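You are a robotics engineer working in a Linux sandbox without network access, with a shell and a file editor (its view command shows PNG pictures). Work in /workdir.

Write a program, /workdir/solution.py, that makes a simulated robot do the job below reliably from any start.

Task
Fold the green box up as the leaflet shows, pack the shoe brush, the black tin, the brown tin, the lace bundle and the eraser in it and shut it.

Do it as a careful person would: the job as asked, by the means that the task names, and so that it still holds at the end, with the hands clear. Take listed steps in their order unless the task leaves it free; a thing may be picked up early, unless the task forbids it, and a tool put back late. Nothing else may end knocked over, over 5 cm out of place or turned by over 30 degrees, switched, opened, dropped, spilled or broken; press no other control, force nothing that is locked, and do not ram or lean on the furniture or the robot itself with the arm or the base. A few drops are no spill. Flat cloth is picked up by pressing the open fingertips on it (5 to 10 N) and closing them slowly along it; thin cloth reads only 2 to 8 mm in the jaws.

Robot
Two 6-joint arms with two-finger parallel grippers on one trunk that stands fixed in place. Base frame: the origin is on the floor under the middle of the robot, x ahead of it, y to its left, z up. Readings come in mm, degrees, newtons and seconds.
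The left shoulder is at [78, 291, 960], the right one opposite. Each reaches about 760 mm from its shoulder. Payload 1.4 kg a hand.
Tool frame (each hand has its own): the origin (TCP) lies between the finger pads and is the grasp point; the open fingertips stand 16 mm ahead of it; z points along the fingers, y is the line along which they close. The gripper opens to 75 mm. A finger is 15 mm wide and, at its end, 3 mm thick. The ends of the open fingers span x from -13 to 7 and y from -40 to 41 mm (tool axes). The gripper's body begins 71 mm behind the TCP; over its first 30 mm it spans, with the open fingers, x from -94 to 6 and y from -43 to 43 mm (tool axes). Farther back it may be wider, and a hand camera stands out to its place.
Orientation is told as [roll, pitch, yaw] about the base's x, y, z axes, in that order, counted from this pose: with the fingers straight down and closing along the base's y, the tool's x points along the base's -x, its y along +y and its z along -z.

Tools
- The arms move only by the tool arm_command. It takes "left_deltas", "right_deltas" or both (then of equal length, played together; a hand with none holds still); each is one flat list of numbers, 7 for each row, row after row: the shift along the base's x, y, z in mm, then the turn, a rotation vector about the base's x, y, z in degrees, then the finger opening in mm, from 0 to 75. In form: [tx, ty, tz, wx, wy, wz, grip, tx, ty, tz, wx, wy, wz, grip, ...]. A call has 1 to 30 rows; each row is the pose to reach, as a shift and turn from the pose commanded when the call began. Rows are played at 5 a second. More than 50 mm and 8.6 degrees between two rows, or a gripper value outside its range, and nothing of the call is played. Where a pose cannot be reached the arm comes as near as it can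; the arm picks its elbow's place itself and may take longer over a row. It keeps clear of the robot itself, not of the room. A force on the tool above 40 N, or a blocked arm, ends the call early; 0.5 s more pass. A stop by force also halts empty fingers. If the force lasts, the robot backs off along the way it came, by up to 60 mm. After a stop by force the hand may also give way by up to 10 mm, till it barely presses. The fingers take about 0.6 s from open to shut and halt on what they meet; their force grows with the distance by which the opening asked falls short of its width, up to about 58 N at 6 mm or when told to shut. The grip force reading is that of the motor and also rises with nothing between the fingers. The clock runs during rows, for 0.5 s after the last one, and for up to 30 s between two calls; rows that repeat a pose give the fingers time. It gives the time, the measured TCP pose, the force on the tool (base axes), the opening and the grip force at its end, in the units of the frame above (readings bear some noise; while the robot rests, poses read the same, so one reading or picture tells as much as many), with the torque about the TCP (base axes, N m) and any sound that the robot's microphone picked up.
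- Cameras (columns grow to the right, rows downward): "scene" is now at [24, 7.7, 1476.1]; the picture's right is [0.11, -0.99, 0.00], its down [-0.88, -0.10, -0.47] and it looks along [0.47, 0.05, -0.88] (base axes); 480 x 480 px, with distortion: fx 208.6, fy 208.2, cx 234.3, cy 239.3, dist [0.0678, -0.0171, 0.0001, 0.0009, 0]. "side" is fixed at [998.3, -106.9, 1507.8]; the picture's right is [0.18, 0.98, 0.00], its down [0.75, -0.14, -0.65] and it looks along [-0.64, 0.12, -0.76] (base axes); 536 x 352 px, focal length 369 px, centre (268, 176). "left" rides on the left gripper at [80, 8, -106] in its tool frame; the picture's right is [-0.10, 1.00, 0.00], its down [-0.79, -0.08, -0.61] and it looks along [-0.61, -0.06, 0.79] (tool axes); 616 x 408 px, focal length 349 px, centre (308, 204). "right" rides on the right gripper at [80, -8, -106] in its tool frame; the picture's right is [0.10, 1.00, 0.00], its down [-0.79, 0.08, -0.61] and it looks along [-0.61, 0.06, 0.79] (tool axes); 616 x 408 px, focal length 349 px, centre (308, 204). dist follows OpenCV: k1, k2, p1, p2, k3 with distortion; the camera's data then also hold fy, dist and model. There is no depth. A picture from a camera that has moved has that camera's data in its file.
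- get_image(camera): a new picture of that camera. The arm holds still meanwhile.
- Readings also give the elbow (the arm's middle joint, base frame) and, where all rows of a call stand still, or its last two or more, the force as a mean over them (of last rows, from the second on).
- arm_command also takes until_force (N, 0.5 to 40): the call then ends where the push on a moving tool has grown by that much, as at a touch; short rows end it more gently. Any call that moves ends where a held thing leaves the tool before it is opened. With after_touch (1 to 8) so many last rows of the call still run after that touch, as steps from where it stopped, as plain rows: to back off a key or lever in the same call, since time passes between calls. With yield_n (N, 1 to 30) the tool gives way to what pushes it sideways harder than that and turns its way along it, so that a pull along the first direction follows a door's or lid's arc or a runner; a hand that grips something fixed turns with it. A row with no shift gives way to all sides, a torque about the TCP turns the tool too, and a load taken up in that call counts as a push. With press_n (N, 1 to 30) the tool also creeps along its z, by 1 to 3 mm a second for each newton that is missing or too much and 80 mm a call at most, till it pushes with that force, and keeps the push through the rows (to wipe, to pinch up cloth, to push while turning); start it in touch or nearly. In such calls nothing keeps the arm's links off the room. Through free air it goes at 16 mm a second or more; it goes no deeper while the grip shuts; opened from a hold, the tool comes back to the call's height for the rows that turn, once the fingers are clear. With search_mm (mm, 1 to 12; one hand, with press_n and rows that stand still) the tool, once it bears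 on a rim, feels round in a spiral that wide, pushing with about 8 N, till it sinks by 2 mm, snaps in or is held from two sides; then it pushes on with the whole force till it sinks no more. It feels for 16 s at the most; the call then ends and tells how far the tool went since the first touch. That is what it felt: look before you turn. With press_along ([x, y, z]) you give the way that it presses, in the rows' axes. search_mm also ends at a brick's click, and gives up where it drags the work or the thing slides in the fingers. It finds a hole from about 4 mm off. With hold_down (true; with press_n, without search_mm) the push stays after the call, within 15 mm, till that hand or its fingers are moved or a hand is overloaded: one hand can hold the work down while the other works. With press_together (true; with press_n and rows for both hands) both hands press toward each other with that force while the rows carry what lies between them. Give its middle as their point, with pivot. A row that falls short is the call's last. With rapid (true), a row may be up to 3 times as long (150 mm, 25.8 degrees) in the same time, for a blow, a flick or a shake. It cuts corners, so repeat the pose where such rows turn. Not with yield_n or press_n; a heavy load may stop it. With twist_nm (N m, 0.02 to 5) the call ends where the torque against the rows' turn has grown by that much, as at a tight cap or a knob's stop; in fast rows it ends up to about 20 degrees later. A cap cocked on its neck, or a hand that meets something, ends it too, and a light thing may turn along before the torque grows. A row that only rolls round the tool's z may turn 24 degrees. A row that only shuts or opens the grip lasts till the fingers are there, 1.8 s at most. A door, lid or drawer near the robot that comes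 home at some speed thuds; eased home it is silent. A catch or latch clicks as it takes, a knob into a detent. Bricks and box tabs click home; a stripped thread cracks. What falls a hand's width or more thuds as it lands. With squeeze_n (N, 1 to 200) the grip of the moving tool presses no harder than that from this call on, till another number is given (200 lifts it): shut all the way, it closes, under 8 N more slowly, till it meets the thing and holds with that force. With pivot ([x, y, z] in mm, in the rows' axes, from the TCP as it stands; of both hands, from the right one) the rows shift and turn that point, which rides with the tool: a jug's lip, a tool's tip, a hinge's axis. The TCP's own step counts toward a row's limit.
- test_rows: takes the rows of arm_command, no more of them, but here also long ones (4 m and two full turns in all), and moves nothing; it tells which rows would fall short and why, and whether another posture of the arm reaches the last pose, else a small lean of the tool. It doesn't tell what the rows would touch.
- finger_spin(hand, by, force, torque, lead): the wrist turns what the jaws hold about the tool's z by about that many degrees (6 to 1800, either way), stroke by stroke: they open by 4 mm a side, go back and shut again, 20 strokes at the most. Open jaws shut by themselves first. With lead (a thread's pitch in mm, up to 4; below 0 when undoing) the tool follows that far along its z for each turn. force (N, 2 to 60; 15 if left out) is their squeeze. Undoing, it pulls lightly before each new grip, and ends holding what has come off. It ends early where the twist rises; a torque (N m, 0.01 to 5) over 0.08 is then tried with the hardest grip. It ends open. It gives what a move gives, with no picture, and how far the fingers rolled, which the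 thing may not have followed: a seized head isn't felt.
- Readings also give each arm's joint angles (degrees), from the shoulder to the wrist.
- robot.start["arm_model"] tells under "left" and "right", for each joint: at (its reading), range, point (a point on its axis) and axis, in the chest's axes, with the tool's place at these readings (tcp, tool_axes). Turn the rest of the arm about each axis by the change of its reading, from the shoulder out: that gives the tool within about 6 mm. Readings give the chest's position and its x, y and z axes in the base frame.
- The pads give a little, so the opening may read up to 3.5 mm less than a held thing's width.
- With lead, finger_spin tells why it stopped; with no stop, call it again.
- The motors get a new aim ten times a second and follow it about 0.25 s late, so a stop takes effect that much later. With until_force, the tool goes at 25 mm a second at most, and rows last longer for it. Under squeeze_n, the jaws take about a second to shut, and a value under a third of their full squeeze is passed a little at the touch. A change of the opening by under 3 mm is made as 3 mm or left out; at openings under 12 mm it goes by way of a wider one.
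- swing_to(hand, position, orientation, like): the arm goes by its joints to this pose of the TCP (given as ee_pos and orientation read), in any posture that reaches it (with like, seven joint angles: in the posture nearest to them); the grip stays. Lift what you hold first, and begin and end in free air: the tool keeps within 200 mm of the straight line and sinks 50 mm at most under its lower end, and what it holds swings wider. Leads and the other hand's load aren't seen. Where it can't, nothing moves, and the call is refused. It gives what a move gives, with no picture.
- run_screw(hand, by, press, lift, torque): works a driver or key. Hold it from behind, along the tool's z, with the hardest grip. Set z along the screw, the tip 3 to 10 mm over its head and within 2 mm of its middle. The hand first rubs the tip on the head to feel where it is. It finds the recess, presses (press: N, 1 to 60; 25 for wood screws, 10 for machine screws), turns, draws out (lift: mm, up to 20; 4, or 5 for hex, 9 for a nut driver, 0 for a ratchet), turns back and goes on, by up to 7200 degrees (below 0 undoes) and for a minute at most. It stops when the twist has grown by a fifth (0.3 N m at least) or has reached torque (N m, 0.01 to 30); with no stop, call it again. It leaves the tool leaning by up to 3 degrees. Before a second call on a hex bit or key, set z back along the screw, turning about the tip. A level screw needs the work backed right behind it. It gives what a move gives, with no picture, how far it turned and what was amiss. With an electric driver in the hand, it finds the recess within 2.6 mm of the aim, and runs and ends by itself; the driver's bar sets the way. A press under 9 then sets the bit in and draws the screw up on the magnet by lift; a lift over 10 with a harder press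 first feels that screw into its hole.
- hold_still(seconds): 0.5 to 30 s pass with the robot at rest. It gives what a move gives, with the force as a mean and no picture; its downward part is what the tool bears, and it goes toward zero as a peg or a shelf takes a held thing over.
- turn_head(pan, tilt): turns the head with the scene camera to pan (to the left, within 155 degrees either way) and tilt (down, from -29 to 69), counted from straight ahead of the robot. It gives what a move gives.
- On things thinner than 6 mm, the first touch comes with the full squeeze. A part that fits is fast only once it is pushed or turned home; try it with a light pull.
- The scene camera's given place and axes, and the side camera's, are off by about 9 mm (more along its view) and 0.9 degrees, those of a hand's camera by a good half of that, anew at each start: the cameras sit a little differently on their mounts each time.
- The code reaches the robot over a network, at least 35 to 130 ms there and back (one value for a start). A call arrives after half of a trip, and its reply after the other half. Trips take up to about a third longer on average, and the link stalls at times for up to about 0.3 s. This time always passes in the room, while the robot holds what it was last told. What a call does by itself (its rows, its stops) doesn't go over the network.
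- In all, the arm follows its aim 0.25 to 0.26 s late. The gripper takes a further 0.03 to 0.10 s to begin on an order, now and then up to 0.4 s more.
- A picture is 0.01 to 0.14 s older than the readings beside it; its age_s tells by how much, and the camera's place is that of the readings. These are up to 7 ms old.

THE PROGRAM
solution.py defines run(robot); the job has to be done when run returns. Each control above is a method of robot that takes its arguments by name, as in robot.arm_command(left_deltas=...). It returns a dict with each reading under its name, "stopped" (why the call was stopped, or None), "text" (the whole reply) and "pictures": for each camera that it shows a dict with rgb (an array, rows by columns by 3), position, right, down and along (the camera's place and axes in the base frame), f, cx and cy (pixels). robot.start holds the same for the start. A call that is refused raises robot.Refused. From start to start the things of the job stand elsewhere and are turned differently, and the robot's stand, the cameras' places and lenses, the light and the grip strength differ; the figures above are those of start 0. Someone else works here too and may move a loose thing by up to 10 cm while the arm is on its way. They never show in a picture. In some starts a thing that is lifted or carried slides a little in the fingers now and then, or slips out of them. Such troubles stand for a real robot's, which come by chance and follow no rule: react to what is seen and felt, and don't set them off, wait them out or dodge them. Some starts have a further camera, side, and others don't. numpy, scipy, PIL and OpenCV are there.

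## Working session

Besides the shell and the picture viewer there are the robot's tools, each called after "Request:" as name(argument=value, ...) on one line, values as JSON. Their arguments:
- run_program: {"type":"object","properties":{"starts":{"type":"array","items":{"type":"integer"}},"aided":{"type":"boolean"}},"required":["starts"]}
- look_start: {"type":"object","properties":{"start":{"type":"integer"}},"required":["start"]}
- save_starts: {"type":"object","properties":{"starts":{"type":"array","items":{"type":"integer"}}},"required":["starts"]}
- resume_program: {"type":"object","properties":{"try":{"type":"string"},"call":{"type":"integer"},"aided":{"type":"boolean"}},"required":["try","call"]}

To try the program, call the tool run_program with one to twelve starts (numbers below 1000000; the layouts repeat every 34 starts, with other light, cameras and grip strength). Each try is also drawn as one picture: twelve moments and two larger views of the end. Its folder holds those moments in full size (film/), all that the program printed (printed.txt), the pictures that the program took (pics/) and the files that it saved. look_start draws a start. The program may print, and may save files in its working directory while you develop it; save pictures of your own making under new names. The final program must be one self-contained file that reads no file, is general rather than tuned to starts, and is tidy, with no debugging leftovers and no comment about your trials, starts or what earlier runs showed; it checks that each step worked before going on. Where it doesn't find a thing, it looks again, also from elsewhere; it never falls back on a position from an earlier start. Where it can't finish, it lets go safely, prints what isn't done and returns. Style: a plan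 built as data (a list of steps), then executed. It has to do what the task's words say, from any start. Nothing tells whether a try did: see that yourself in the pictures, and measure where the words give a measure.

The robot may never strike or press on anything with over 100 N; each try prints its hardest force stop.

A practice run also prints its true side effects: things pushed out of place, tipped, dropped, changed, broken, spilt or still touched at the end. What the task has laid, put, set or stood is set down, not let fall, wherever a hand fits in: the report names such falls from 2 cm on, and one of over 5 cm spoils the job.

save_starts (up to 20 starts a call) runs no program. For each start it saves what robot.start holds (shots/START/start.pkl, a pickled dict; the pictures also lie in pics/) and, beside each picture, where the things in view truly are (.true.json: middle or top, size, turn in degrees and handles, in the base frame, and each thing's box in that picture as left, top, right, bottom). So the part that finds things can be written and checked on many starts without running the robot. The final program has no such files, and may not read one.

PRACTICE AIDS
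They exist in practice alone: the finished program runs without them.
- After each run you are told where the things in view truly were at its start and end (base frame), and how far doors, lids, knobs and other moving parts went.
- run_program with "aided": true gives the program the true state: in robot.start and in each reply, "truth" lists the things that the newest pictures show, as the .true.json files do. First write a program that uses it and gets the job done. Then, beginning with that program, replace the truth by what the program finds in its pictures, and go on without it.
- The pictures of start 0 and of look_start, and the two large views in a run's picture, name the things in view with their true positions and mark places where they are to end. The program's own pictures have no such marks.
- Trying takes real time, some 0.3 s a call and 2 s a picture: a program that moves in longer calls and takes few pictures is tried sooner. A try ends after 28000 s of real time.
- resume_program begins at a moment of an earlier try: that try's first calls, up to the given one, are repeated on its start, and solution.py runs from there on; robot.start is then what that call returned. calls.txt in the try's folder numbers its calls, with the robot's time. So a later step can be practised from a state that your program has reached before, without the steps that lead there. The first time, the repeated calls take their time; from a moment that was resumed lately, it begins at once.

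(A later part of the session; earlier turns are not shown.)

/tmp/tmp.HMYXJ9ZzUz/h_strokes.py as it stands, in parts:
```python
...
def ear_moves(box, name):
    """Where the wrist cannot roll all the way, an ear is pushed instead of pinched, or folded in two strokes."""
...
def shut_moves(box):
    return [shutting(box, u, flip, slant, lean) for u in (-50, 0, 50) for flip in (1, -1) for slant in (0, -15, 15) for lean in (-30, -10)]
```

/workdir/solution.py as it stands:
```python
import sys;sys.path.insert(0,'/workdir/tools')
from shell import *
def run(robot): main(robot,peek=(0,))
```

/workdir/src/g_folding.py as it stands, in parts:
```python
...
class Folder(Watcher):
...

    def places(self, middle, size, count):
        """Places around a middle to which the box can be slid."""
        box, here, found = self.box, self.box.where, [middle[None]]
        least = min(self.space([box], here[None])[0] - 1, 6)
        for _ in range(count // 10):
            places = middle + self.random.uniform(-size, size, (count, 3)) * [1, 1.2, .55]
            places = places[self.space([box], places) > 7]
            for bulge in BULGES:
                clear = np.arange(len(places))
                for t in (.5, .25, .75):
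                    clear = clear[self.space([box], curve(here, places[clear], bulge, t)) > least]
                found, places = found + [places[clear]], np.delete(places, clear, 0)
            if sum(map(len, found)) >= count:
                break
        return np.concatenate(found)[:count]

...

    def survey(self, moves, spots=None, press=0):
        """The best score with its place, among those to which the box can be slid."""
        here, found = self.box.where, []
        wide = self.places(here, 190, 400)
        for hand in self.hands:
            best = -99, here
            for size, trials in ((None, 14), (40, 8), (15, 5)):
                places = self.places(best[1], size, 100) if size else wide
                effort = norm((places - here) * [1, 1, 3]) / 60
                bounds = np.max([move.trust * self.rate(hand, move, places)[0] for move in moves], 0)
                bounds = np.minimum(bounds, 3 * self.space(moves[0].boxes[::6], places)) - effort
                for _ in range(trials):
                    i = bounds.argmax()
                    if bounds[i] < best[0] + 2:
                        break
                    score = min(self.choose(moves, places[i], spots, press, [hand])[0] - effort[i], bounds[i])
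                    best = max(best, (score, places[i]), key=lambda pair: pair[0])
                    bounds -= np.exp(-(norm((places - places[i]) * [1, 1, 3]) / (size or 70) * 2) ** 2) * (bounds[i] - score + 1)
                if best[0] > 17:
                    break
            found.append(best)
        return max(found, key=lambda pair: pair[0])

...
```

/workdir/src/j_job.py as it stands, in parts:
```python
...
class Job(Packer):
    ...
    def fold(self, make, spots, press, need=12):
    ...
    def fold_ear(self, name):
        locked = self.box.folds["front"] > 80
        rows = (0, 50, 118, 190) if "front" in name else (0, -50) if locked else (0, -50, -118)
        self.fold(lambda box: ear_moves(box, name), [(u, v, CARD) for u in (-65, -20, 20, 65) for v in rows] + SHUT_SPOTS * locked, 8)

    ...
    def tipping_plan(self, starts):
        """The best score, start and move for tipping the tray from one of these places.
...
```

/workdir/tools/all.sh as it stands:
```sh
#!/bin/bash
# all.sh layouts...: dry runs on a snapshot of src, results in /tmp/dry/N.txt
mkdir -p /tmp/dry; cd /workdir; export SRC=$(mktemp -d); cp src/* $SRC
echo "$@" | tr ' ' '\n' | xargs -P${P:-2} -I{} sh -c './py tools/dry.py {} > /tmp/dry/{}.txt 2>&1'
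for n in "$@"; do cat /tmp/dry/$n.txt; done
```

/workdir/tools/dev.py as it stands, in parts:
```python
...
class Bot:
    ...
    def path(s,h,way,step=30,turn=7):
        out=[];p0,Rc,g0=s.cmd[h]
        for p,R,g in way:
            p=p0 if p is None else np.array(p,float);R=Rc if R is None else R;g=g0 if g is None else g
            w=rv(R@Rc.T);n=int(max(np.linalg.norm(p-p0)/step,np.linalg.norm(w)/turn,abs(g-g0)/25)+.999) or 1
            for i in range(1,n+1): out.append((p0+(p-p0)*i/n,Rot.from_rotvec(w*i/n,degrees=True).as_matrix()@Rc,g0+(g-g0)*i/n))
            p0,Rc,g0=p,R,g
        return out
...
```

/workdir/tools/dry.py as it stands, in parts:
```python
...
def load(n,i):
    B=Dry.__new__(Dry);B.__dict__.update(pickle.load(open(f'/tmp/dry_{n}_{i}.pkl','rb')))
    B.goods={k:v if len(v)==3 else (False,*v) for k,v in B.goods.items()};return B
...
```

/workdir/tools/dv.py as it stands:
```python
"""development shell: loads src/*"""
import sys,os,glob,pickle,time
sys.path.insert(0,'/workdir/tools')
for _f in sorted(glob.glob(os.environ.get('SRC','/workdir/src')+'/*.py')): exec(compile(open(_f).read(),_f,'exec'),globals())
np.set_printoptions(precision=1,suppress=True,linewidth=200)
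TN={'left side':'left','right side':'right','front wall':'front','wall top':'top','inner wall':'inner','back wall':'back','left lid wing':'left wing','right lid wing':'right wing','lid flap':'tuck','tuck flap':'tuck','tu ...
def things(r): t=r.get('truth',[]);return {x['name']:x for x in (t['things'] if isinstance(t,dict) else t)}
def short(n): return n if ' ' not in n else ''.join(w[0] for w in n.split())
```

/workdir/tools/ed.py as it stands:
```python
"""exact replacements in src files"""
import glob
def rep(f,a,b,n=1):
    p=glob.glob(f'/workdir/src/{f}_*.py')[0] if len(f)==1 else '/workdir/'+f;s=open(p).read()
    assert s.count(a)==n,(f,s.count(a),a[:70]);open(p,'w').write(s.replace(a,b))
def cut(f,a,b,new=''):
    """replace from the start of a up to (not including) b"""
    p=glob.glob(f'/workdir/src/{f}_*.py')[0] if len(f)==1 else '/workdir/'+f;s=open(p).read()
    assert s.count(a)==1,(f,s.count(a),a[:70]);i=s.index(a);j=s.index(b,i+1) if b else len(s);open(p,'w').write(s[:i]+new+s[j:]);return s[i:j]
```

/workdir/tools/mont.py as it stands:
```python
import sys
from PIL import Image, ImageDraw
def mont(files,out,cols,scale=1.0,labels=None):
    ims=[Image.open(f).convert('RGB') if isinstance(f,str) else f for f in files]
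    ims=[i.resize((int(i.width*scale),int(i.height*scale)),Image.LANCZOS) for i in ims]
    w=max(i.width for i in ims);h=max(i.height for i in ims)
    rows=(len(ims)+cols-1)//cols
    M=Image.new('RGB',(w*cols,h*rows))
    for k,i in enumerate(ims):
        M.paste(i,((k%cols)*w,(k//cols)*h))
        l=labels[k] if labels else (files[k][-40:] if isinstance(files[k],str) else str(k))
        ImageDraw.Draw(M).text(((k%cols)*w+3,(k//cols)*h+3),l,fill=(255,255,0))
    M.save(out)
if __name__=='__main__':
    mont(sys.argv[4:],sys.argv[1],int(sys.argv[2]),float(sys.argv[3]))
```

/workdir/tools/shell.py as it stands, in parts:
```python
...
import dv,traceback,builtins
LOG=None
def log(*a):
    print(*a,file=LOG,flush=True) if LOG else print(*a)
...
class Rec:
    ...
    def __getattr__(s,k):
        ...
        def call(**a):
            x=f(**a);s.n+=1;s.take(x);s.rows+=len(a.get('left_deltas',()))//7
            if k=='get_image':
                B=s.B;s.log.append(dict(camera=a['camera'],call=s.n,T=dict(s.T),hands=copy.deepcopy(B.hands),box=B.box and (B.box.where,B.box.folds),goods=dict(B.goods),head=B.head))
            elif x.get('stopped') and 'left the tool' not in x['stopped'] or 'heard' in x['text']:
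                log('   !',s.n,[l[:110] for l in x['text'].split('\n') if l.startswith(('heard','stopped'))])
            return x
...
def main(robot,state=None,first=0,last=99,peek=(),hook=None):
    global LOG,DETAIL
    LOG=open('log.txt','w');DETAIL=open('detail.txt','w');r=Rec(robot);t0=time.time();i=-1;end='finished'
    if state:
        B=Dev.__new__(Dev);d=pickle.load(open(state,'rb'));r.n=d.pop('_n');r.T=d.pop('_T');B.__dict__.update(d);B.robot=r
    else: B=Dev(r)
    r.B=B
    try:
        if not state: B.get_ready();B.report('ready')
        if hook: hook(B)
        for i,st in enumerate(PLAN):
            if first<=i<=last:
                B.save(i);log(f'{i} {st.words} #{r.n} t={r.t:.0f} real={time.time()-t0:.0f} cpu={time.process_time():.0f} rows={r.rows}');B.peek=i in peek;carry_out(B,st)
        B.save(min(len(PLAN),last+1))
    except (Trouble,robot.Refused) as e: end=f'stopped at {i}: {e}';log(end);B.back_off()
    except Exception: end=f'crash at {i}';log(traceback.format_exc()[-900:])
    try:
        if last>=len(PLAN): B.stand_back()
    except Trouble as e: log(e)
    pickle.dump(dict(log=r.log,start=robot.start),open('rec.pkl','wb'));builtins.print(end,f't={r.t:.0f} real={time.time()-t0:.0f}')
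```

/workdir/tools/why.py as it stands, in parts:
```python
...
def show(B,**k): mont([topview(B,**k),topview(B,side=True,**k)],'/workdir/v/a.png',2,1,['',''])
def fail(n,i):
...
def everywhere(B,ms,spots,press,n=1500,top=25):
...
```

```bash
cd /workdir; cat > /tmp/e.py <<'E'
import sys;sys.path.insert(0,'/workdir/tools')
from ed import *
rep('j','''        self.fold(lambda box: ear_moves(box, name), [(u, v, CARD) for u in (-65, -20, 20, 65) for v in rows] + SHUT_SPOTS * locked, 8)''','''        spots = [(u, v, CARD) for u in (-65, -20, 20, 65) for v in rows] + (SHUT_SPOTS if locked else [])
        self.fold(lambda box: ear_moves(box, name), spots, 8)''')
E
./py /tmp/e.py; grep -n '\] \* [a-z(]' src/*.py | grep -v '\* np\.\|\* Z\|size\|random' | cut -c1-170 | head -30; (P=1 tools/all.sh 5 10 > /tmp/o1.txt &) ; cat > /tmp/t.py <<'E'
from why import *
B=load(8,20);print(B.box.where,B.box.folds)
ms=shut_moves(B.box);print(len(ms))
t=time.time();everywhere(B,ms,SHUT_SPOTS,12);print(time.time()-t)
show(B)
E
cp /tmp/t.py tools/t.py; ./py tools/t.py; cat /tmp/dry/8.txt
```

```text
src/a_geometry.py:56:    return a[..., [1, 2, 0]] * b[..., [2, 0, 1]] - a[..., [2, 0, 1]] * b[..., [1, 2, 0]]
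src/b_arm.py:68:        wrist = point[5] + R[:, 2] * dot(point[4] - point[5], R[:, 2])
src/b_arm.py:85:        points, pitch = [self.foot + 0 * out, self.foot + self.lengths[0] * out], o
src/b_arm.py:89:            points.append(points[-1] + self.lengths[i] * link)
src/b_arm.py:111:        side = cos(swing)[..., None] * across - sin(swing)[..., None] * along
src/c_box.py:61:            turned = R @ rot(AXES[name] * self.folds[name])
src/d_motion.py:145:        commands = np.array([h.commands(tracks[h] + tracks[h][-1:] * (count - len(tracks[h]))) if h in tracks
src/d_motion.py:146:                             else [np.r_[h.command, h.grip]] * count for h in self.hands])
src/d_motion.py:178:        self.play({hand: rows + rows[-1:] * rest for hand, rows in tracks.items()}, **options)
src/e_sight.py:103:        hits = eyes[:, None, :2] + depths[..., None] * rays[..., :2]
src/e_sight.py:116:        lines = pixels[:, None] + steps[:, None] * normals[:, None]
src/e_sight.py:120:        drops = (inside - outside) * clear[:, :-12] * clear[:, 12:] * (inside > .55)
src/f_watching.py:51:        offsets = -apply(PRESSES, hand.mount[0]) - np.array(distances)[:, None, None] * sight
src/f_watching.py:156:            earlier, more = pictures[:2] * int(share > .4), list(PANELS)[1:] * int(variety and share < .4)
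src/g_folding.py:169:        for trust, (score,), (a,), hand, move in sorted(rated, key=lambda r: -r[0] * r[1][0]):
src/g_folding.py:288:        tracks = {hand: rows + rows[-1:] * rest}
src/i_packing.py:30:    over, middle = 2.5 + up - points[..., 2].min(1), (offset + lean / 11 * (length == width))[:, None] * yawed(turn)[..., 0]
[298.1 312.2 185.4] {'base': np.float64(0.0), 'front': np.float64(90.0), 'top': np.float64(90.0), 'inner': np.float64(88.0), 'back': np.float64(45.0), 'lid': np.float64(14.227272727272727), 'tuck': np.float64(76.75490196078431), 'left': np.float64(90.87941176470588), 'left front ear': np.float64(86.7), 'left back ear': np.float64(86.7), 'left wing': np.float64(96.25294117647059), 'right': np.float64(90.87941176470588), 'right front ear': np.float64(86.7), 'right back ear': np.float64(86.7), 'right wing': np.float64(96.25294117647059)}
36
1348 places
24 28 l [379.0, 249.0, 36.0] [shutting, 50, -1, 15, -30]
23 28 l [358.0, 213.0, 28.0] [shutting, 50, -1, 15, -30]
23 28 l [371.0, 221.0, 20.0] [shutting, 50, -1, 15, -30]
22 28 l [342.0, 221.0, 16.0] [shutting, 50, -1, 0, -10]
22 28 l [374.0, 242.0, 18.0] [shutting, 50, -1, 15, -30]
20 28 l [340.0, 243.0, 18.0] [shutting, 50, -1, 0, -10]
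18 28 l [329.0, 148.0, -15.0] [shutting, -50, -1, 0, -10]
6.424884080886841
8) 0: l30 | 1: l19 | 2: >40,32,22 l30 l30 | 3: >-50,-53,21 l30 r17 | 4: l18 | 5: r18 | 6: >12,-135,-91 l24 l28 | 7: r19 | 8: >40,153,57 l30 r22 | 9: >94,-8,-3 l30 l18 | 10: >-40,121,87 l30 l30 | 11: >-36,-95,20 l30 r20 | 12: r20 >-19,12,-10 l30 r18 | 13: >18,-74,-27 l30 r20 r11 | 14: >19,7,29 l30 r26 | 15: >14,153,-31 l30 l23/29 | 16: l30/28 | 17: l33/7 | 18: l18/28 | 19: l18/7 | 20: -0 FAIL the hands find no room to work [298. 312. 185.] cpu 136 rows 3894 MB 211
```

```bash
cd /workdir; cat src/h_strokes.py; sed -n 8,100p src/g_folding.py | head -75
```

```text
# ---------------------------------------------------------------- the strokes


def settled(angle):
    """The angle to which a crease springs back after it was held at this one."""
    return np.interp(angle, [0, 13, 15.5, 20, 42, 64, 95, 146, 180], [0, .5, 1.4, 4.5, 18.5, 33, 55, 86.7, 107])


def morph(a, b, step):
    """The shapes on the way from one box to another."""
    most = max(abs(b.folds[name] - a.folds[name]) for name in PANELS)
    return [a.folded({name: a.folds[name] + (b.folds[name] - a.folds[name]) * t for name in PANELS})
            for t in spread(0, 1, step / most)]


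def bent(box, name, angle, load, squeeze):
    """The box with a panel pushed to an angle at the far edge; the creases on the way to that edge give a little."""
    give = min(angle - box.folds[name], 20) * load
    give *= .5 + .0045 * squeeze * min(give, 15)
    more = {"front": {"top": 1, "inner": .9}}.get(name, {})
    return box.folded({name: angle, **{other: box.folds[other] + share * give for other, share in more.items()}})


@stroke
def spanning(box, name, v, flip, lean):
    """One finger stands on the base while the other one squeezes the edge of a flat side; the hand tilts and bends it up."""
    out, axis, top = PANELS[name][1], box.crease(name)[1], 28
    outward, stand = box.R @ out, box.place(89 * out + (0, v, CARD))
    level = attitude(-Z, flip * axis) @ rot(-lean * Y)
    side = np.sign(dot(level[:, 1], outward))
    move = Move(family(name) + ["base"], abs(lean) / 3)

    def add(part, angle, press, pull=0, moment=0., grip=None, height=0):
        now = box.folded({name: angle})
        chord = now.on(name, 154.4 * out + (0, v, -CARD / 2)) - stand
        R = rot(atan2(chord[2], dot(chord, outward)) * axis) @ level
        tip = np.array([6.5 * np.sign(lean), -side * (grip or norm(chord)) / 2, 16])
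        move.add(part, now, stand + height * Z, R, grip or 50, -press * Z - pull * outward, tip, moment * axis)

    flat, rest = np.clip(box.folds[name], 0, 3), settled(top)
    for part, press, height in (("near", 0, 30), ("press", 0, 5), ("press", 3, 0), ("press", 22, 0)):
        add(part, flat, press, 0, -.016 * press, 75, height)
    add("squeeze", flat, 22, 2, -.3)
    for angle in spread(flat + 2, top, 2):
        add("lift", angle, 22, 5, min(.026 * (angle - flat), .26))
    for angle in spread(top, rest, 6)[1:]:
        add("ease", angle, 14, 0, .2 * (angle - rest) / (top - rest))
    add("open", rest, 2, grip=75)
    add("away", rest, 0, grip=75, height=45)
    return move


def span_moves(box, name):
    return [spanning(box, name, v, flip, lean) for v in (-70, -35, 0, 35, 70) for flip in (1, -1) for lean in (0, 12, -12, 24)]


@stroke
def lifting(box, name, leaf, spot, flip, skew, lean, stages):
    """A finger's pad pushes the edge of a flat panel and lifts it by friction.

    Each stage bends the crease farther, lets it spring back and so leaves the finger more room under the edge.
    """
    out, spot, grip = PANELS[leaf][1], np.array([*spot, -CARD / 2]), 50
    outward = box.R @ out
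    R = attitude(-Z * cos(8) - outward * sin(8), flip * cross(Z, outward) * cos(skew) - outward * sin(skew))
    R = R @ rot(-lean * Y)
    side = np.sign(dot(R[:, 1], outward))
    pad = (RIM + grip / 2 * Y) * [1, side, 1]
    end = np.array([6.5 * np.sign(lean or skew), side * grip / 2, 16])
    move = Move(family(name) + ["base"], .3 * skew + .3 * abs(lean))
    move.add("near", box, box.on(leaf, spot) + 9 * outward + 35 * Z, R, grip, tip=end)
    stages = [(top, squeeze) for top, squeeze in stages[:-1] if settled(top) + 2 > box.folds[name]] + [stages[-1]]
    for stage, (top, squeeze) in enumerate(stages):
        edge = box.on(leaf, spot)
        low = edge[2] - TABLE < (12 if stage else 22)
        depth, down = max(edge[2] - TABLE, 0) if low else 12, -3 * Z * low
        for part, shift, force in (("sink", 9 * outward + 6 * Z, 0 * Z), ("sink", 8 * outward + 2 * Z, 0 * Z),
                                   ("sink", 7 * outward, down / 3), ("sink", 7 * outward, down), ("meet", 7 * outward, down),
                                   ("meet", 0 * Z, down - squeeze * outward), ("meet", 0 * Z, down / 3 - squeeze * outward)):
            move.add(f"{part} {stage}", box, edge - depth * Z + shift, R, grip, force, end)

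        def push(part, angle, load):
            now = bent(box, name, angle, load, squeeze)
            axes, p = now.frames[leaf][0], now.on(leaf, spot)
            tip = end - depth * Z
            if axes[2, 2] < 0:
                p, tip = meeting(now, leaf, now.on(leaf, spot - depth * out), R, pad, axes[:, 2])
            force = folding_force(now, name, p, load * resistance(box, name, angle))
            origin, axis = now.crease(name)
            force -= squeeze * np.interp(angle, [25, 65], [1, 0]) * unit(p - origin - dot(p - origin, axis) * axis)
            move.add(part, now, p, R, grip, force, tip)

        for angle in spread(box.folds[name], top, top / 12 + 1.5):
            push(f"lift {stage}", angle, 1)
        rest = settled(top)
        for angle in spread(top, rest + 3.5 - 23 * (top > 100), top / 8 + 2)[1:]:
            push(f"ease {stage}", angle, max((angle - rest) / (top - rest), 0) * .8)
        box = box.folded({name: rest})
        p, R, grip, _ = move.ways[-1]
        move.add(f"ease {stage}", move.boxes[-1], p, R, grip, tip=0 * Z)
        move.add(f"ease {stage}", box, p + 10 * outward, R, grip, tip=0 * Z)
    box = box.folded({ear: -14 for ear in family(name) if "ear" in ear})
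    move.add("away", box, p + 15 * outward + 40 * Z, R, grip, tip=0 * Z)
    return move


STANCES = [(0, 0), (12, 0), (24, 0), (0, 20), (15, 20), (0, -18)]   # the skew and the lean of a lifting finger


def side_moves(box, name):
    return [lifting(box, name, name, (PANELS[name][1][0] * 154.4, v), flip, *stance, [(153, 6)])
            for v in (-70, -35, 0, 35, 70) for flip in (1, -1) for stance in STANCES]


def front_moves(box, squeeze):
    return [lifting(box, "front", "inner", (u, -203.3), flip, *stance, [(13.5, squeeze), (42, 4), (88, 3)])
            for u in (-85, -25, 25, 85) for flip in (1, -1) for stance in STANCES if stance[0] < 20]


@stroke
def pinching(box, name, spot, heading, flip, top, steady, brushes=()):
    """The fingers pinch a panel at a spot, pointing along a heading in its plane, and turn it about its crease.

    Meanwhile the other creases stand as in `steady`, and the fingers may brush some other panels.
    """
    heading, spot = np.array([cos(heading), sin(heading), 0]), np.array([*spot, 0])
    relative = attitude(heading, flip * cross(Z, heading))
    move = Move([name, *brushes], max(146 - top, 0) / 5)

    def add(part, now, grip, load=0., back=0):
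        p, moment = now.on(name, spot - back * heading), load * resistance(box, name, now.folds[name])
        move.add(part, now, p, now.frames[name][0] @ relative, grip, tip=8 * Z, moment=moment * now.crease(name)[1])

    add("near", box, 30, back=45)
    add("meet", box, 30)
    add("shut", box, 0)
    folded, rest = box.folded({**steady, name: top}), box.folded({name: settled(top)})
    for now in morph(box, folded, 8):
        add("fold", now, 0, 1)
    for now in morph(folded, rest, 10)[1:]:
        add("ease", now, 0, .8 * (now.folds[name] - settled(top)) / (top - settled(top)))
    add("open", move.boxes[-1], 20)
    add("away", move.boxes[-1], 20, back=45)
    return move


@stroke
def sweeping(box, name, lean, toward, roll, top):
    """Shut fingers push an upright ear round."""
    side, out = PANELS[name][:2]
    R, spot = box.R @ leaning(lean, toward, roll), np.array([PANELS[side][1][0] * 128, out[1] * 128, -CARD / 2])
    move, start, rest = Move([name], lean / 20, .65), box.folds[name], settled(top)

    def push(part, angle, load=0., off=0, back=0):
        now = box.folded({name: angle})
        normal = now.frames[name][0][:, 2]
        p, tip = meeting(now, name, now.on(name, spot), R, fingers(0), normal)
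        force = folding_force(now, name, p, load * resistance(box, name, angle))
        move.add(part, now, p - off * normal - back * R[:, 2], R, 0, force, tip)

    push("near", start, 0, 14, 50)
    push("fold", start, 0, 14)
    for angle in spread(start, top, 8):
        push("fold", angle, 1)
    for angle in spread(top, rest, 12)[1:]:
        push("ease", angle, .8 * (angle - rest) / (top - rest))
    push("open", rest, 0, 6)
    push("away", rest, 0, 6, 50)
    return move


def ear_moves(box, name):
    """Where the wrist cannot roll all the way, an ear is pushed instead of pinched, or folded in two strokes."""
    side, out = PANELS[name][:2]
    s, e = PANELS[side][1][0], out[1]
    return [pinching(box, name, (s * 143, e * 132), atan2(e * sin(slant), -s * cos(slant)), flip, top, {side: 87})
            for slant in (0, -15, 15) for flip in (1, -1) for top in (146, 120, 95) if top > box.folds[name] / .595 + 20 or top == 146
            ] + [sweeping(box, name, lean, toward, roll, 146) for lean in (0, 22)
                 for toward in range(0, 360, 60 if lean else 360) for roll in range(0, 360, 60)]


@stroke
def rolling(box, u, flip, slant, helpers):
    """The back and then the tip of one finger roll the front wall's flap over the ears; both fingers pinch it home.

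    A flap that is curled already gives no hold to raise the wall by: the hand tilts, and its other finger does that.
    """
    inward, along = box.R @ Y, box.R @ X
    upright = attitude(-Z * cos(slant) + along * sin(slant), flip * along)
    side, spot = np.sign(dot(upright[:, 1], inward)), np.array([u, -190, -CARD / 2])
    move = Move(family("front") + ["base", "left front ear", "right front ear"], abs(slant) / 10)
    wall, curl, move.helpers = box.folds["front"], box.folds["top"] + box.folds["inner"], helpers
    shapes, curled = np.array([(wall, curl), (90, curl + 18), (90, 60), (90, 90), (90, 120), (90, 150), (90, 178)]), curl > 66
    tilt = curled * np.interp(curl, [100, 140], [20, 8])
    if curled:
        shapes[1:4] = (max(wall, 68), 176 - max(wall, 68)), (90, 86), (90, 100)
    shapes[1:, 1] = np.maximum(shapes[1:, 1], min(curl + 10, 178))

    def push(part, stage, load=1, off=0, up=0):
        front, bend = (np.interp(stage, range(len(shapes)), column) for column in shapes.T)
        top = min(bend * np.interp(stage, [1, 2], [.5, .75]), 90)
        now, R = box.folded(dict(front=front, top=top, inner=bend - top)), rot(along * np.interp(stage, [2, 4], [tilt, 0])) @ upright
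        normal, spot_now = now.frames["inner"][0][:, 2], now.on("inner", spot)
        grip = 58 if stage < 4 else dot(spot_now - box.origin, inward) + np.interp(stage, [4, 4.5], [99, 93])
        force = load * normal * np.interp(stage, [0, 1, 1.3, 2, 6], [0, 2.7, 5, 7, 7.5])
        force[:2] *= np.interp(stage, [4, 4.5], [1, 0])
        if curled and stage < 4:
            span, facing = spot_now - now.on("front", (u, -143, -CARD / 2)), now.frames["front"][0][:, 2]
            grip = max(side * dot(span, R[:, 1]), side * dot(span, facing) / dot(R[:, 1], facing) * (front > 90 - tilt))
            grip = min(grip + np.interp(stage, [0, 1, 2.5, 4], [24, 6, 2, 6]), 75)
            force = .7 * force + load * inward * np.interp(stage, [1, 2, 4], [0, 4, 0])
        p, tip = meeting(now, "inner", spot_now, R, (RIM + grip / 2 * Y) * [1, side, 1], normal)
        move.add(part, now, p - off * (normal if curled else inward) + up * Z, R, grip, force, tip)

    now = box.folded(dict(front=90, top=90, inner=88))
    if wall > 80 and curl > 130:
        move.add("near", now, box.place((u, -85, 80)), upright, 40)
        move.add("roll", now, box.place((u, -85, 25)), upright, 40)
    else:
        push("near", 0, 0, 12, 40)
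        push("push", 0, 0, 12)
        for stage in spread(0, 4, .25):
            push("push", stage)
        for stage in spread(4, 6, .25)[1:]:
            push("roll", stage)
    for part, grip, height, force in (("pinch", 0, 17, 0), ("sink", 24, 17, 2), ("open", 25, 17, 0), ("away", 25, 80, 0)):
        move.add(part, now, box.place((u, -88, height)), upright, grip, -force * Z)
    return move


def roll_moves(box):
    helpers = ridge_moves(box.folded(dict(front=90, top=90, inner=88)))
    return [rolling(box, u, flip, slant, helpers) for u in (-65, -35, 35, 65) for flip in (1, -1) for slant in (-20, 0, 20) if -flip * u < 50]


@stroke
def ridging(box, u, lean, flip, twist):
    """Shut fingers press the ridge of the rolled front wall down, so that its tabs drop into their slots."""
    R = box.R @ attitude(-Z * cos(lean) + X * sin(lean), flip * Y * cos(twist) + X * sin(twist))
    move = Move(family("front") + ["left front ear", "right front ear"], abs(twist) / 5 + abs(lean) / 10)
    for part, height, force in (("near", 28, 0), ("press", 4, 0), ("press", 0, 4), ("press", 0, 24), ("harder", 0, 29),
                                ("away", 0, 0), ("away", 30, 0)):
        move.add(part, box, box.place((u, -87, 56 + height)), R, 0, -force * Z, lowest(R, fingers(0)))
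    return move


def ridge_moves(box):
    return [ridging(box, u, lean, flip, twist) for u in (-80, -50, 50, 80) for lean in (-10, 0, 12, 25) * np.sign([-u])
            for flip in (1, -1) for twist in (-30, 0, 30)]


@stroke
def carrying(box, course, wall, along, slant, flip):
    """The fingers pinch a wall from above and lead the box along a course of places and folds."""
    boxes = [Box(*(where + (box.where - course[0][0]) * share), {**box.folds, **folds})
             for (where, folds), share in zip(course, np.linspace(1, 0, len(course)))]
    out, distance = PANELS[wall][1:3]
    heading = -out * cos(slant) + cross(Z, out) * sin(slant)
    spot = out * (distance + 21) + cross(Z, out) * along + 3.5 * Z * (wall == "front")
    relative = attitude(heading, flip * cross(Z, heading))
    touches = family(wall) + ["base", "left front ear", "right front ear"] if wall == "front" else [wall]
    move = Move(touches, 8 * (wall == "front"))

    def add(part, now, grip, back=0):
        tipped = np.clip(now.folds["base"] / 20, 0, 1) * (now.folds["base"] + 1 > now.folds["back"])
        moment = tipped * resistance(boxes[0], "back", now.folds["back"])
        p = now.on(wall, spot - back * heading) + 2 * Z * (part == "carry")
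        move.add(part, now, p, now.frames[wall][0] @ relative, grip, -2.5 * moment * Z, TIP, -moment * now.R[:, 0])

    add("near", boxes[0], 30, 55)
    add("meet", boxes[0], 30)
    add("shut", boxes[0], 0)
    for box in boxes:
        add("carry", box, 0)
    top = np.argmax([box.folds["base"] for box in boxes])
    move.parts["there"], move.parts["back"] = move.parts["carry"][:top + 1], move.parts["carry"][top:]
    add("open", boxes[-1], 30)
    add("away", boxes[-1], 30, 55)
    return move


def carry_moves(box, course, slants=(-30, -15, 0, 15, 30), spots=(-40, 0, 40)):
    return [carrying(box, course, wall, along, slant, flip) for wall in ("left", "right", "front") if box.folds[wall] > 70
            for along in spots for slant in slants for flip in (1, -1)]


def tipping(box, top=80):
    """The folds with which the tray is tipped onto its back wall (progress 0 to 1) and set down again (1 to 2)."""
    rest = settled(.87 * top) - 3
    up = [((a / top) ** 1.3, {"base": a, "back": max(a, box.folds["back"])}) for a in spread(0, top, 10)]
    down = [(1 + max(1 - a / rest, 0), {"base": a, "back": max(a, rest)})
            for a in np.r_[spread(top, rest, 15)[1:], spread(rest, 0, 8)[1:]]]
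    progress, folds = zip(*up, *down)
    return np.array(progress), folds


@stroke
def swinging(box, leaf, spot, flip, slant, lean, end):
    """The pad of an open finger pushes the lid up and over by its far edge, and lets it spring back."""
    R = box.R @ rot(lean * X) @ attitude(-Z * cos(slant) + X * sin(slant), flip * X)
    side, spot, backward = np.sign(dot(R[:, 1], box.R[:, 1])), np.array([*spot, -CARD / 2]), box.R[:, 1]
    move = Move(family("back") + ["base"], abs(slant) / 10 + (60 - end) / 4)

    def push(part, back, lid, load=0., shift=0):
        now = box.folded(dict(back=back, lid=lid))
        p, tip = now.on(leaf, spot), np.array([0, side * 37.5, -4])
        if back + lid > 90 + lean:
            p, tip = now.on(leaf, spot - 20 * Y), tip + 20 * Z
        move.add(part, now, p + shift, R, 75, folding_force(now, "lid", p, load * .3), tip)

    back, lid = box.folds["back"], box.folds["lid"]
    push("near", back, lid, shift=12 * backward - 45 * R[:, 2])
    push("push", back, lid, shift=12 * backward)
    for t in np.linspace(0, 1, 9):
        push("push", back + (90 - back) * t, lid + 13 * t, .8 * t ** .5)
    for angle in spread(lid + 13, end, 8)[1:]:
        push("push", 90, angle, 1)
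    for t in np.linspace(0, 1, 9)[1:]:
        push("ease", 90 - 45 * t, end + (settled(end) - 3 - end) * t, .8 * (1 - t))
    push("away", 45, settled(end) - 3, shift=20 * backward)
    push("away", 45, settled(end) - 3, shift=20 * backward + 45 * Z)
    return move


def swing_moves(box):
    return [swinging(box, "tuck", (u, 362), flip, slant, lean, end) for u in (-60, 0, 60) for flip in (1, -1)
            for slant in (-20, 0, 20) for lean in (-20, 0) for end in (60, 40)]


def wing_moves(box, name):
    """Near the end of the fold only slanted fingers have room between the wing and the lid."""
    s = PANELS[name][1][0]
    return [pinching(box, name, (s * 136, 289), -90 - s * slant, flip, top, {**steady, "tuck": -25 * (top > 140)}, ["tuck", "lid"])
            for top, flip, slants in ((162, -s, (8, 20, 35, 60)), (162, s, (24, 40, 60)), (100, -s, (0, 30, 50)), (100, s, (0, 20)))
            for slant in slants for steady in ({}, {"back": 65}, {"back": 85}) if top > box.folds[name] / .595 + 20]


def tuck_moves(box):
    return [pinching(box, "tuck", (side * u, 345), side * slant - 90, flip, top, steady) for flip in (1, -1) for side in (1, -1)
            for u, slant in ((-40, 40), (0, 40), (0, 15), (40, 20)) for top in (146, 130, 116) for steady in ({}, {"back": 24})]


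@stroke
def shutting(box, u, flip, slant, lean):
    """One finger pushes the lid over and down while the other one hooks the tuck in behind the front wall."""
    move = Move(family("back") + ["base"], abs(slant) / 10)
    backward = box.R[:, 1]

    def push(part, back, lid, tuck=None, force=None, shift=0, tilt=None):
        now = box.folded(dict(back=back, lid=lid, tuck=tuck or box.folds["tuck"]))
        tilt = np.interp(back + lid, [60, 150], [lean, 24]) if tilt is None else tilt
        R = box.R @ rot(tilt * X) @ attitude(-Z * cos(slant) + X * sin(slant), flip * X)
        side, grip = np.sign(dot(R[:, 1], backward)), move.ways[-1][2] if move.ways else 75
        p, depth = now.on("lid", (u, 317.5, -CARD / 2)), 42
        if back + lid > 90 + tilt:
            p, depth = now.on("lid", (u, 317.5 - 42, -CARD / 2)), 0
        if tuck:
            normal = now.frames["tuck"][0][:, 2]
            grip = min(dot(p - now.on("tuck", (u, 340, -CARD / 2)), normal) / dot(side * R[:, 1], normal), 75)
        force = folding_force(now, "lid", p, .27) if force is None else force
        move.add(part, now, p + shift, R, grip, force, np.array([0, side * grip / 2, 16 - depth]))

    back, lid = box.folds["back"], box.folds["lid"]
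    if lid > 70:   # the tuck is in already
        push("near", back, lid, None, 0 * Z, 50 * Z, -12)
        push("over", back, lid, None, 0 * Z, 8 * Z, -12)
        move.held = len(move.ways)
    else:
        push("near", back, lid, None, 0 * Z, 16 * backward + 75 * (Z * cos(lean) - backward * sin(lean)))
        push("over", back, lid, None, 0 * Z, 16 * backward)
        for t in np.linspace(0, 1, 9):
            push("over", back + (90 - back) * t, lid + 18 * t)
        for angle in spread(lid + 18, 58, 6)[1:]:
            push("over", 90, angle)
        move.held = len(move.ways)
        push("hook", 90, 64)
        for angle, tuck in ((68, 85), (71, 95), (74, 102)):
            push("hook", 90, angle, tuck)
        push("enter", 90, 77, 104, -4 * Z)
        push("enter", 90, 79, 104, -7 * Z)
        for angle, tilt in ((79, 14), (82, 5), (86, -5), (90, -12)):
            push("down", 90, angle, None, -5 * Z, tilt=tilt)
    push("press", 90, 90, None, -14 * Z, tilt=-12)
    push("away", 90, 90, None, 0 * Z, tilt=-12)
    push("away", 90, 90, None, 0 * Z, 50 * Z, -12)
    return move


def shut_moves(box):
    return [shutting(box, u, flip, slant, lean) for u in (-50, 0, 50) for flip in (1, -1) for slant in (0, -15, 15) for lean in (-30, -10)]
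    return a + t * (b - a) + 4 * t * (1 - t) * bulge


def pressing(box, hold, force=(0, 0, 0), height=0):
    """The waypoint at which shut fingers press on a spot of the box, or hover over it."""
    spot, turn = hold
    return way(box.place(spot) + height * Z, PRESSES[turn], 0, force, PRESS_TIPS[turn])


def resistance(box, name, angle):
    """The moment with which a crease, at rest as in this box, resists being bent to an angle."""
    _, out, _, outline = PANELS[name]
    rest = max(box.folds[name], 0)
    before = rest / .55 + 9
    yielding = np.interp(max(angle, before), [0, 20, 50, 65, 100, 130], [0, 1.7, 1.8, 1.6, 1.15, .95]) / 1000
    return np.ptp(outline @ cross(out, Z)) * yielding * np.clip((angle - rest) / (before - rest), 0, 1)


def folding_force(box, name, point, moment):
    """The least force at a point that has this moment about a crease."""
    origin, axis = box.crease(name)
    sweep = cross(axis, point - origin)
    return 1000 * moment * sweep / dot(sweep, sweep)


def meeting(box, name, p, R, points, heading):
    """The fingertip comes toward p along a heading: where it first touches the panel, and with which of its points."""
    axes, origin = box.frames[name]
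    outline = PANELS[name][3]
    start = p + (points - points[points[:, 2] > 15.9].mean(0)) @ R.T
    sides = np.array([outline.min(0) - CARD / 2 * Z, outline.max(0) + CARD / 2 * Z])
    crossings = (sides[:, None] - (start - origin) @ axes) / (heading @ axes + 1e-9)
    enter, leave = crossings.min(0).max(1), crossings.max(0).min(1)
    enter[enter > leave] = np.inf
    if enter.min() == np.inf:
        raise Trouble(f"the fingers would miss the {name}")
    first = enter < enter.min() + .4
    return start[first].mean(0) + enter.min() * heading, points[first].mean(0)


def stroke(function):
    """The moves that a function makes can be told apart, and worked out anew for the box as it is seen later."""
    def make(box, *arguments):
        move = function(box, *arguments)
        move.name = repr([function.__name__] + [a for a in arguments if not isinstance(a, list)])
        move.arguments, move.anew = arguments, lambda box: make(box, *arguments)
        return move
    return make


class Move:
    """One way to do a stroke: waypoints for a hand in named parts, the box at each, and the panels it may touch."""

    def __init__(self, touches, cost=0., trust=1.):
        self.touches, self.cost, self.trust = touches, cost, trust
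        self.ways, self.boxes, self.parts, self.tips = [], [], {}, {}
        self.held, self.helpers = 999, []   # the other hand holds the box for so many waypoints, and may help after them

    def add(self, part, box, p, R, grip, force=(0, 0, 0), tip=TIP, moment=(0, 0, 0)):
        self.ways.append(way(p, R, grip, force, tip, moment))
        self.boxes.append(box)
        self.parts.setdefault(part, []).append(self.ways[-1])
        self.tips[part] = tip

    def kept(self):
        """The waypoints that matter for planning: those that lie apart, and the one with the greatest force."""
        p, R, _, wrench = (np.array(part) for part in zip(*self.ways))
        marks, kept = np.c_[p, 120 * R[:, :, 0], 120 * R[:, :, 2], 5 * wrench[:, :3]], [0]
        while (far := cdist(marks, marks[kept]).min(1)).max() > 22:
            kept.append(far.argmax())
        return np.array(sorted({*kept, norm(wrench[:, :3]).argmax()}))

    def keys(self):
```

```bash
cd /workdir; cat > /tmp/e.py <<'E'
import sys;sys.path.insert(0,'/workdir/tools')
from ed import *
rep('g','''    def places(self, middle, size, count):
        """Places around a middle to which the box can be slid."""''','''    def places(self, middle, size, count, turn=.55):
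        """Places around a middle to which the box can be slid; they differ from it by up to `size` mm and `turn` times as many degrees."""''')
rep('g','(count, 3)) * [1, 1.2, .55]','(count, 3)) * [1, 1.2, turn]')
rep('g','for t in (.5, .25, .75):','for t in (.5, .25, .75) if turn < .6 else np.linspace(.1, .9, 7):')
rep('g','''    def survey(self, moves, spots=None, press=0):
        """The best score with its place, among those to which the box can be slid."""
        here, found = self.box.where, []
        wide = self.places(here, 190, 400)
        for hand in self.hands:
''','''    def survey(self, moves, spots=None, press=0):
        """The best score with its place, among those to which the box can be slid; it is turned right round only if need be."""
        here, found = self.box.where, []
        for turn, hand in itertools.product((.55, .95), self.hands):
            if hand is self.hands[0]:
                if found and max(score for score, _ in found) > 7:
                    break
                wide = self.places(here, 190, 400, turn)
''')
E
./py /tmp/e.py; cat > tools/t.py <<'E'
from why import *
t=time.time();fail(8,20);print(time.time()-t)
E
./py tools/t.py; cat /tmp/o1.txt /tmp/dry/5.txt; cat src/i_packing.py
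```

```text
['>78,-115,-43', 'l22', 'l17']
10.085585832595825
5) 0: >-39,-21,-6 l30 | 1: l22 | 2: >59,44,8 l20 l30 | 3: r15 | 4: >-97,-66,-31 l18 r27 | # ---------------------------------------------------------------- packing

DOWN = attitude(-Z, -X)
GRIP = np.array([-2, 0, 8.])   # the point of the tool that lies in the middle of a held thing
SQUEEZE = 20
# Where the goods go in the tray (u, v, yaw); they leave room for the fingers, the lid's wings and its tuck.
ARRANGEMENTS = [dict(zip(GOODS, np.array(slots) * [side, 1, 1])) for side in (1, -1) for slots in (
    [(-23, -36, 0), (-54, 33, 0), (11, 33, 0), (66, 38, 90), (64, -36, 90)],
    [(-23, -36, 0), (-54, 33, 0), (11, 33, 0), (66, -22, 90), (65, 52, 90)])]
Grips = collections.namedtuple("Grips", "score width offset lean tilt R middle height")


@functools.cache
def stances(name, spare):
    """The ways to hold one of the goods that lies at the origin, with the fingers opened by so much more than it is wide.

    Also gives the openings, and points along the fingers' edges. A far thing is taken higher up, so that the hand can
    lean more before its camera meets the table.
    """
    length, width, height, _ = GOODS[name]
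    turns = range(0, 360, 10 if length == width else 90 if length < 60 else 180)
    offsets = np.array([0, -.25, .25, -.5, .5]) * (length - 40) if length > 60 else (0, -7)
    tilts = (0,) if length == width else (0, -7, 7, -14, 14)
    leans = [(lean, 0) for lean in range(-14, 50, 7)] + [(53, 0), (56, 0), (56, 5), (58, 5)]
    turn, offset, tilt, lean, up = np.array([(*a, *b) for a in itertools.product(turns, offsets, tilts) for b in leans], float).T
    R = yawed(turn) @ rot(tilt[:, None] * X) @ rot(-lean[:, None] * Y) @ DOWN
    held = np.where(turn % 180, length, width)
    opening = np.minimum(held + spare, 75)
    points = (fingers(0)[::4] + np.sign(fingers(9)[::4] * Y) * opening[:, None, None] / 2 - GRIP) @ R.swapaxes(1, 2)
    over, middle = 2.5 + up - points[..., 2].min(1), (offset + lean / 11 * (length == width))[:, None] * yawed(turn)[..., 0]
    score = np.minimum(3 * (height - 6 - up - (opening + held) / 2 * sin(abs(tilt))), 30)
    return Grips(score, held, offset, lean, tilt, R, middle, over), opening, points + (middle + over[:, None] * Z)[:, None]


def above(p, R):
    """The place to which a thing is lifted, a little way back along the fingers."""
    return p + 75 * Z - 12 * R[..., 2]


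def apart(name, a, b):
    """How far one of the goods has come from one place and yaw to another."""
    return cdist(outline(name, *a), outline(name, *b)).min(1).max()


def around(box, goods, name):
    """The walls of the tray and the other goods, as obstacles."""
    return box.blocks(["base"]) + [as_block(other, *where) for other, where in goods.items() if other != name]


class Packer(Folder):
    """Puts the goods into the tray."""

    arrangement = ARRANGEMENTS[0]

    def grips(self, hand, name, place, yaw, spare, blocks):
        """The ways in which a hand can hold one of the goods that lies at a place."""
        (score, held, offset, lean, tilt, R, middle, over), opening, points = stances(name, spare)
        R, middle = yawed(yaw) @ R, place + middle @ yawed(yaw).T
        p = middle + over[:, None] * Z - R @ GRIP
        a = hand.solve(np.array([p, above(p, R), p + 15 * Z - 55 * R[..., 2]]), R)
        score = np.minimum(score, 3 * hand.room(a).min(0))
        good = score > 0
        balls = hand.balls(a[:, good], opening[good])
        near = [block for block in blocks if distances(place, [block]) < 120] + [COLUMN]
        score[good] = np.min([score[good], gaps(balls, self.room).min((0, 2)) - 5, tucked(balls).min(0) - 15,
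                              gaps(balls, blocks)[..., FINGERS:].min((0, 2)),
                              2 * gaps(balls, [self.board, TABLETOP])[..., FINGERS:].min((0, 2)) + 4,
                              4 * distances(place + points[good] @ yawed(yaw).T, near).min(-1) - 4], 0)
        score *= 1 - abs(tilt) / 90 - abs(offset) / 2.5 / GOODS[name][0] - abs(lean - 10) / 300
        return Grips(*(part[score > 0] for part in (score, held, offset, lean, tilt, R, middle, over)))

    def transfer(self, name, slot, box, goods):
        """The best way to bring one of the goods to a slot: score, hand, width held, and the waypoints here and there."""
        best, blocks = (0, None), around(box, goods, name)
        for hand in self.hands:
            here = self.grips(hand, name, *goods[name], 18, blocks)
            if here.score.max(initial=0) <= best[0]:
                continue
            there = self.grips(hand, name, box.place((*slot[:2], CARD)), box.yaw + slot[2], 9, blocks)
            width, offset, lean, tilt = (abs(a[:, None] - b) for a, b in zip(here[1:5], there[1:5]))
            level = 30 - 99 * (width + offset) - (lean * GOODS[name][0] / 240) ** 2 - (tilt / 2.5) ** 2
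            scores = np.minimum(np.minimum(here.score[:, None], there.score), level)
            scores += (scores > 0) * (here.score[:, None] + there.score + level) / 20
            scores *= .75 ** self.tried[name, hand.name]
            if scores.max(initial=0) > best[0]:
                i, j = np.unravel_index(scores.argmax(), scores.shape)
                best = scores[i, j], (hand, here.width[i], *((grips.middle[k] + here.height[i] * Z, grips.R[k])
                                                             for grips, k in ((here, i), (there, j))))
        return best

    def rate_arrangement(self, slots, names, box):
        """How much room the hands have while they pack these goods in this way, as far as they get."""
        goods, total = self.lying(box), 0
        for name in names:
            score = self.transfer(name, slots[name], box, goods)[0]
            if score <= 0:
                break
            goods[name] = box.place((*slots[name][:2], CARD)), box.yaw + slots[name][2]
            total += np.sqrt(18 * min(score, 18))
        return total / len(names)

    def packed(self, name, leeway=0):
        """Whether one of the goods lies in the tray, clear of where the wings and the tuck come down."""
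        if name not in self.goods or not self.goods[name][0]:
            return False
        u, v, _ = outline(name, *self.goods[name][1:]).T
        return max(abs(u).max() - 94, -72 - v.min(), v.max() - 94) < leeway

    def fetch(self, name, slot):
        """Bring a hand over one of the goods and aim it with its own camera; if the thing seems to be gone, look from afar."""
        doubted = None
        for _ in range(4):
            known, goods = self.goods[name], self.lying()
            plan, (place, yaw) = self.transfer(name, slot, self.box, goods)[1], goods[name]
            if not plan:
                raise Trouble(f"the hands find no room to pack the {name}")
            hand, width, (p, R), (q, Q) = plan
            over, other = hand.posture(way(p + 15 * Z - 55 * R[:, 2], R, 75, tip=GRIP)), self.other(hand)
            swept = hand.balls(np.linspace(over[0], hand.posture(way(above(q, Q), Q, 75, tip=GRIP))[0], 8), 75.)
            self.travel({other: self.aside(other, swept, [self.box]), hand: over}, around(self.box, goods, None))
            picture = self.picture(hand.name)
            seen, now = self.spot(picture, name, place, 30, .25, .3), self.lying()[name]
            self.goods[name], ray = known, unit(place - picture.eye)
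            if seen and apart(name, now, goods[name]) < 18:   # a flat view, or one of a long thing's part, tells only the bearing
                shift, ahead = now[0] - place, unit(ray * [1, 1, 0])
                shift -= ahead * dot(shift, ahead) * (1 if GOODS[name][0] > 100 else ramp(ray[2], -.8, -.45))
                self.note_good(name, place + shift, yaw)
                return hand, width, (p + shift, R), (q, Q)
            if doubted and apart(name, doubted, goods[name]) < 12:
                return plan
            doubted = goods[name]
            self.find_goods([name])
        raise Trouble(f"the {name} does not lie still")

    def lower(self, hand, p, R):
        """Set a held thing down with a light push."""
        self.move({hand: [way(q, R, 0, tip=GRIP) for q in (above(p, R), p + 25 * Z)]}, 16, rest=0)
        self.move({hand: [way(p + 2 * Z, R, 0, tip=GRIP), way(p, R, 0, -3 * Z, GRIP)]}, 7, rest=2)

    def release(self, hand, p, R, width):
        self.carrying = False
        self.grasp(hand, min(width + 9, 75), squeeze_n=200)
        self.move({hand: [way(q, R, hand.grip, tip=GRIP) for q in (p + 3 * Z, above(p, R))]}, 16)

    def put(self, name):
        slot, box = self.arrangement[name], self.box
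        hand, width, (p, R), (q, Q) = self.fetch(name, slot)
        p = p + cross(R[:, 1], Z) * (0, 9, -5, 15)[self.tried[name, "missed"] % 4]
        self.tried[name, hand.name] += 1
        opening, goods = min(width + 18, 75), self.lying()
        blocks = [(middle, axes, half + GOODS[name][0] / 5) for middle, axes, half in around(box, goods, name)]
        self.move({hand: [way(p + 25 * Z, R, opening, tip=GRIP), way(p, R, opening, tip=GRIP)]}, 9, rest=2)
        self.grasp(hand, 0, squeeze_n=SQUEEZE)
        self.furnish(but=name)
        if abs(hand.opening - width + 1.5) > 6:
            self.tried[name, "missed"] += 1
            raise Trouble(f"the fingers did not get hold of the {name}")
        self.carrying = True
        try:
            self.move({hand: [way(above(p, R), R, 0, tip=GRIP)]}, 16)
            self.travel({hand: hand.posture(way(above(q, Q), Q, 0, tip=GRIP))}, blocks, parking=False)
            self.glance()
            turn = self.box.R @ box.R.T
            q, Q = self.box.origin + turn @ (q - box.origin), turn @ Q
            self.lower(hand, q, Q)
        except Trouble:
            if hand.opening > width / 2:
                self.travel({hand: hand.posture(way(above(p, R), R, 0, tip=GRIP))}, blocks, parking=False)
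                self.lower(hand, p, R)
                self.release(hand, p, R, width)
            raise
        self.goods[name] = True, np.r_[slot[:2], CARD], slot[2]
        self.release(hand, q, Q, width)
```

```bash
cd /workdir; grep -h "^20 \|^15 " runs/081_start{1,4}/log.txt; cat > /tmp/e.py <<'E'
import sys;sys.path.insert(0,'/workdir/tools')
from ed import *
rep('tools/shell.py',"            x=f(**a);s.n+=1;","            if time.time()-T0>CAP: raise TimeoutError\n            x=f(**a);s.n+=1;")
rep('tools/shell.py',"LOG=None\n","LOG=None;T0=time.time();CAP=3800\n")
rep('tools/shell.py',"    except Trouble as e: log(e)\n","    except (Trouble,TimeoutError) as e: log(e)\n")
E
./py /tmp/e.py; sed -i 's/peek=(0,)//; s/robot,)/robot)/' solution.py; cat solution.py; sleep 45; cat /tmp/dry/5.txt; echo; cat /tmp/dry/10.txt; free -m
```

```text
15 pack the shoe brush #627 t=1302 real=1938 cpu=108 rows=3970
20 shut the lid #841 t=1617 real=2357 cpu=120 rows=4982
15 pack the shoe brush #657 t=1414 real=2143 cpu=148 rows=4039
20 shut the lid #804 t=1643 real=2474 cpu=162 rows=4731
import sys;sys.path.insert(0,'/workdir/tools')
from shell import *
def run(robot): main(robot)
5) 0: >-39,-21,-6 l30 | 1: l22 | 2: >59,44,8 l20 l30 | 3: r15 | 4: >-97,-66,-31 l18 r27 | 5: >73,39,30 l30 r29 | 6: l13 | 7: >-10,43,-1 l30 r19 | 8: r13 | 9: >113,-80,13 l23 l17 | 10: -0 FAIL the hands find no room to work [390. 121.  60.] cpu 90 rows 1915 MB 206

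10) 0: >-60,-58,-18 r30 |                total        used        free      shared  buff/cache   available
Mem:            3984         472        3244          13         499        3512
Swap:              0           0           0
```

```bash
cd /workdir; cat > tools/t.py <<'E'
from why import *
B=load(5,10);print(B.box.where,{short(k):round(v) for k,v in B.box.folds.items()})
for k in range(3):
    t=time.time();a=B.tipping_plan(B.box.where[None]);P=B.places(B.box.where,190,400);b=B.tipping_plan(P);print(round(a[0],1),round(b[0],1),b[1],len(P),time.time()-t)
    t=time.time();P=B.places(B.box.where,190,400,.95);b=B.tipping_plan(P);print(round(b[0],1),b[1],len(P),time.time()-t)
show(B)
E
./py tools/t.py; cat /tmp/dry/10.txt
```

```text
[390.1 121.   60. ] {'base': 0, 'front': 90, 'top': 90, 'inner': 88, 'back': 0, 'lid': 0, 'tuck': 0, 'left': 91, 'lfe': 87, 'lbe': 87, 'lw': 0, 'right': 91, 'rfe': 87, 'rbe': 87, 'rw': 0}
0.0 0.0 [281.2 197.8  66.5] 400 12.362037658691406
0.0 [275.9 164.   63.2] 233 7.503235578536987
0.0 0.0 [271.7 116.7  32. ] 400 12.228955745697021
0.0 [271.  237.6  49.7] 252 7.218160390853882
0.0 0.0 [261.8 103.4  28.5] 400 12.508769273757935
0.0 [248.7 128.1  53.8] 249 7.395179271697998
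10) 0: >-60,-58,-18 r30 | 1: >4,8,4 l17 | 2: >48,22,22 l30 l19 | 3: r15 | 4: >-60,3,-21 l30 r30 | 5: >32,-8,10 l30 r30 | 6: l16 | 7: r23 | 8: >-1,33,22 l30 r20 | 
```

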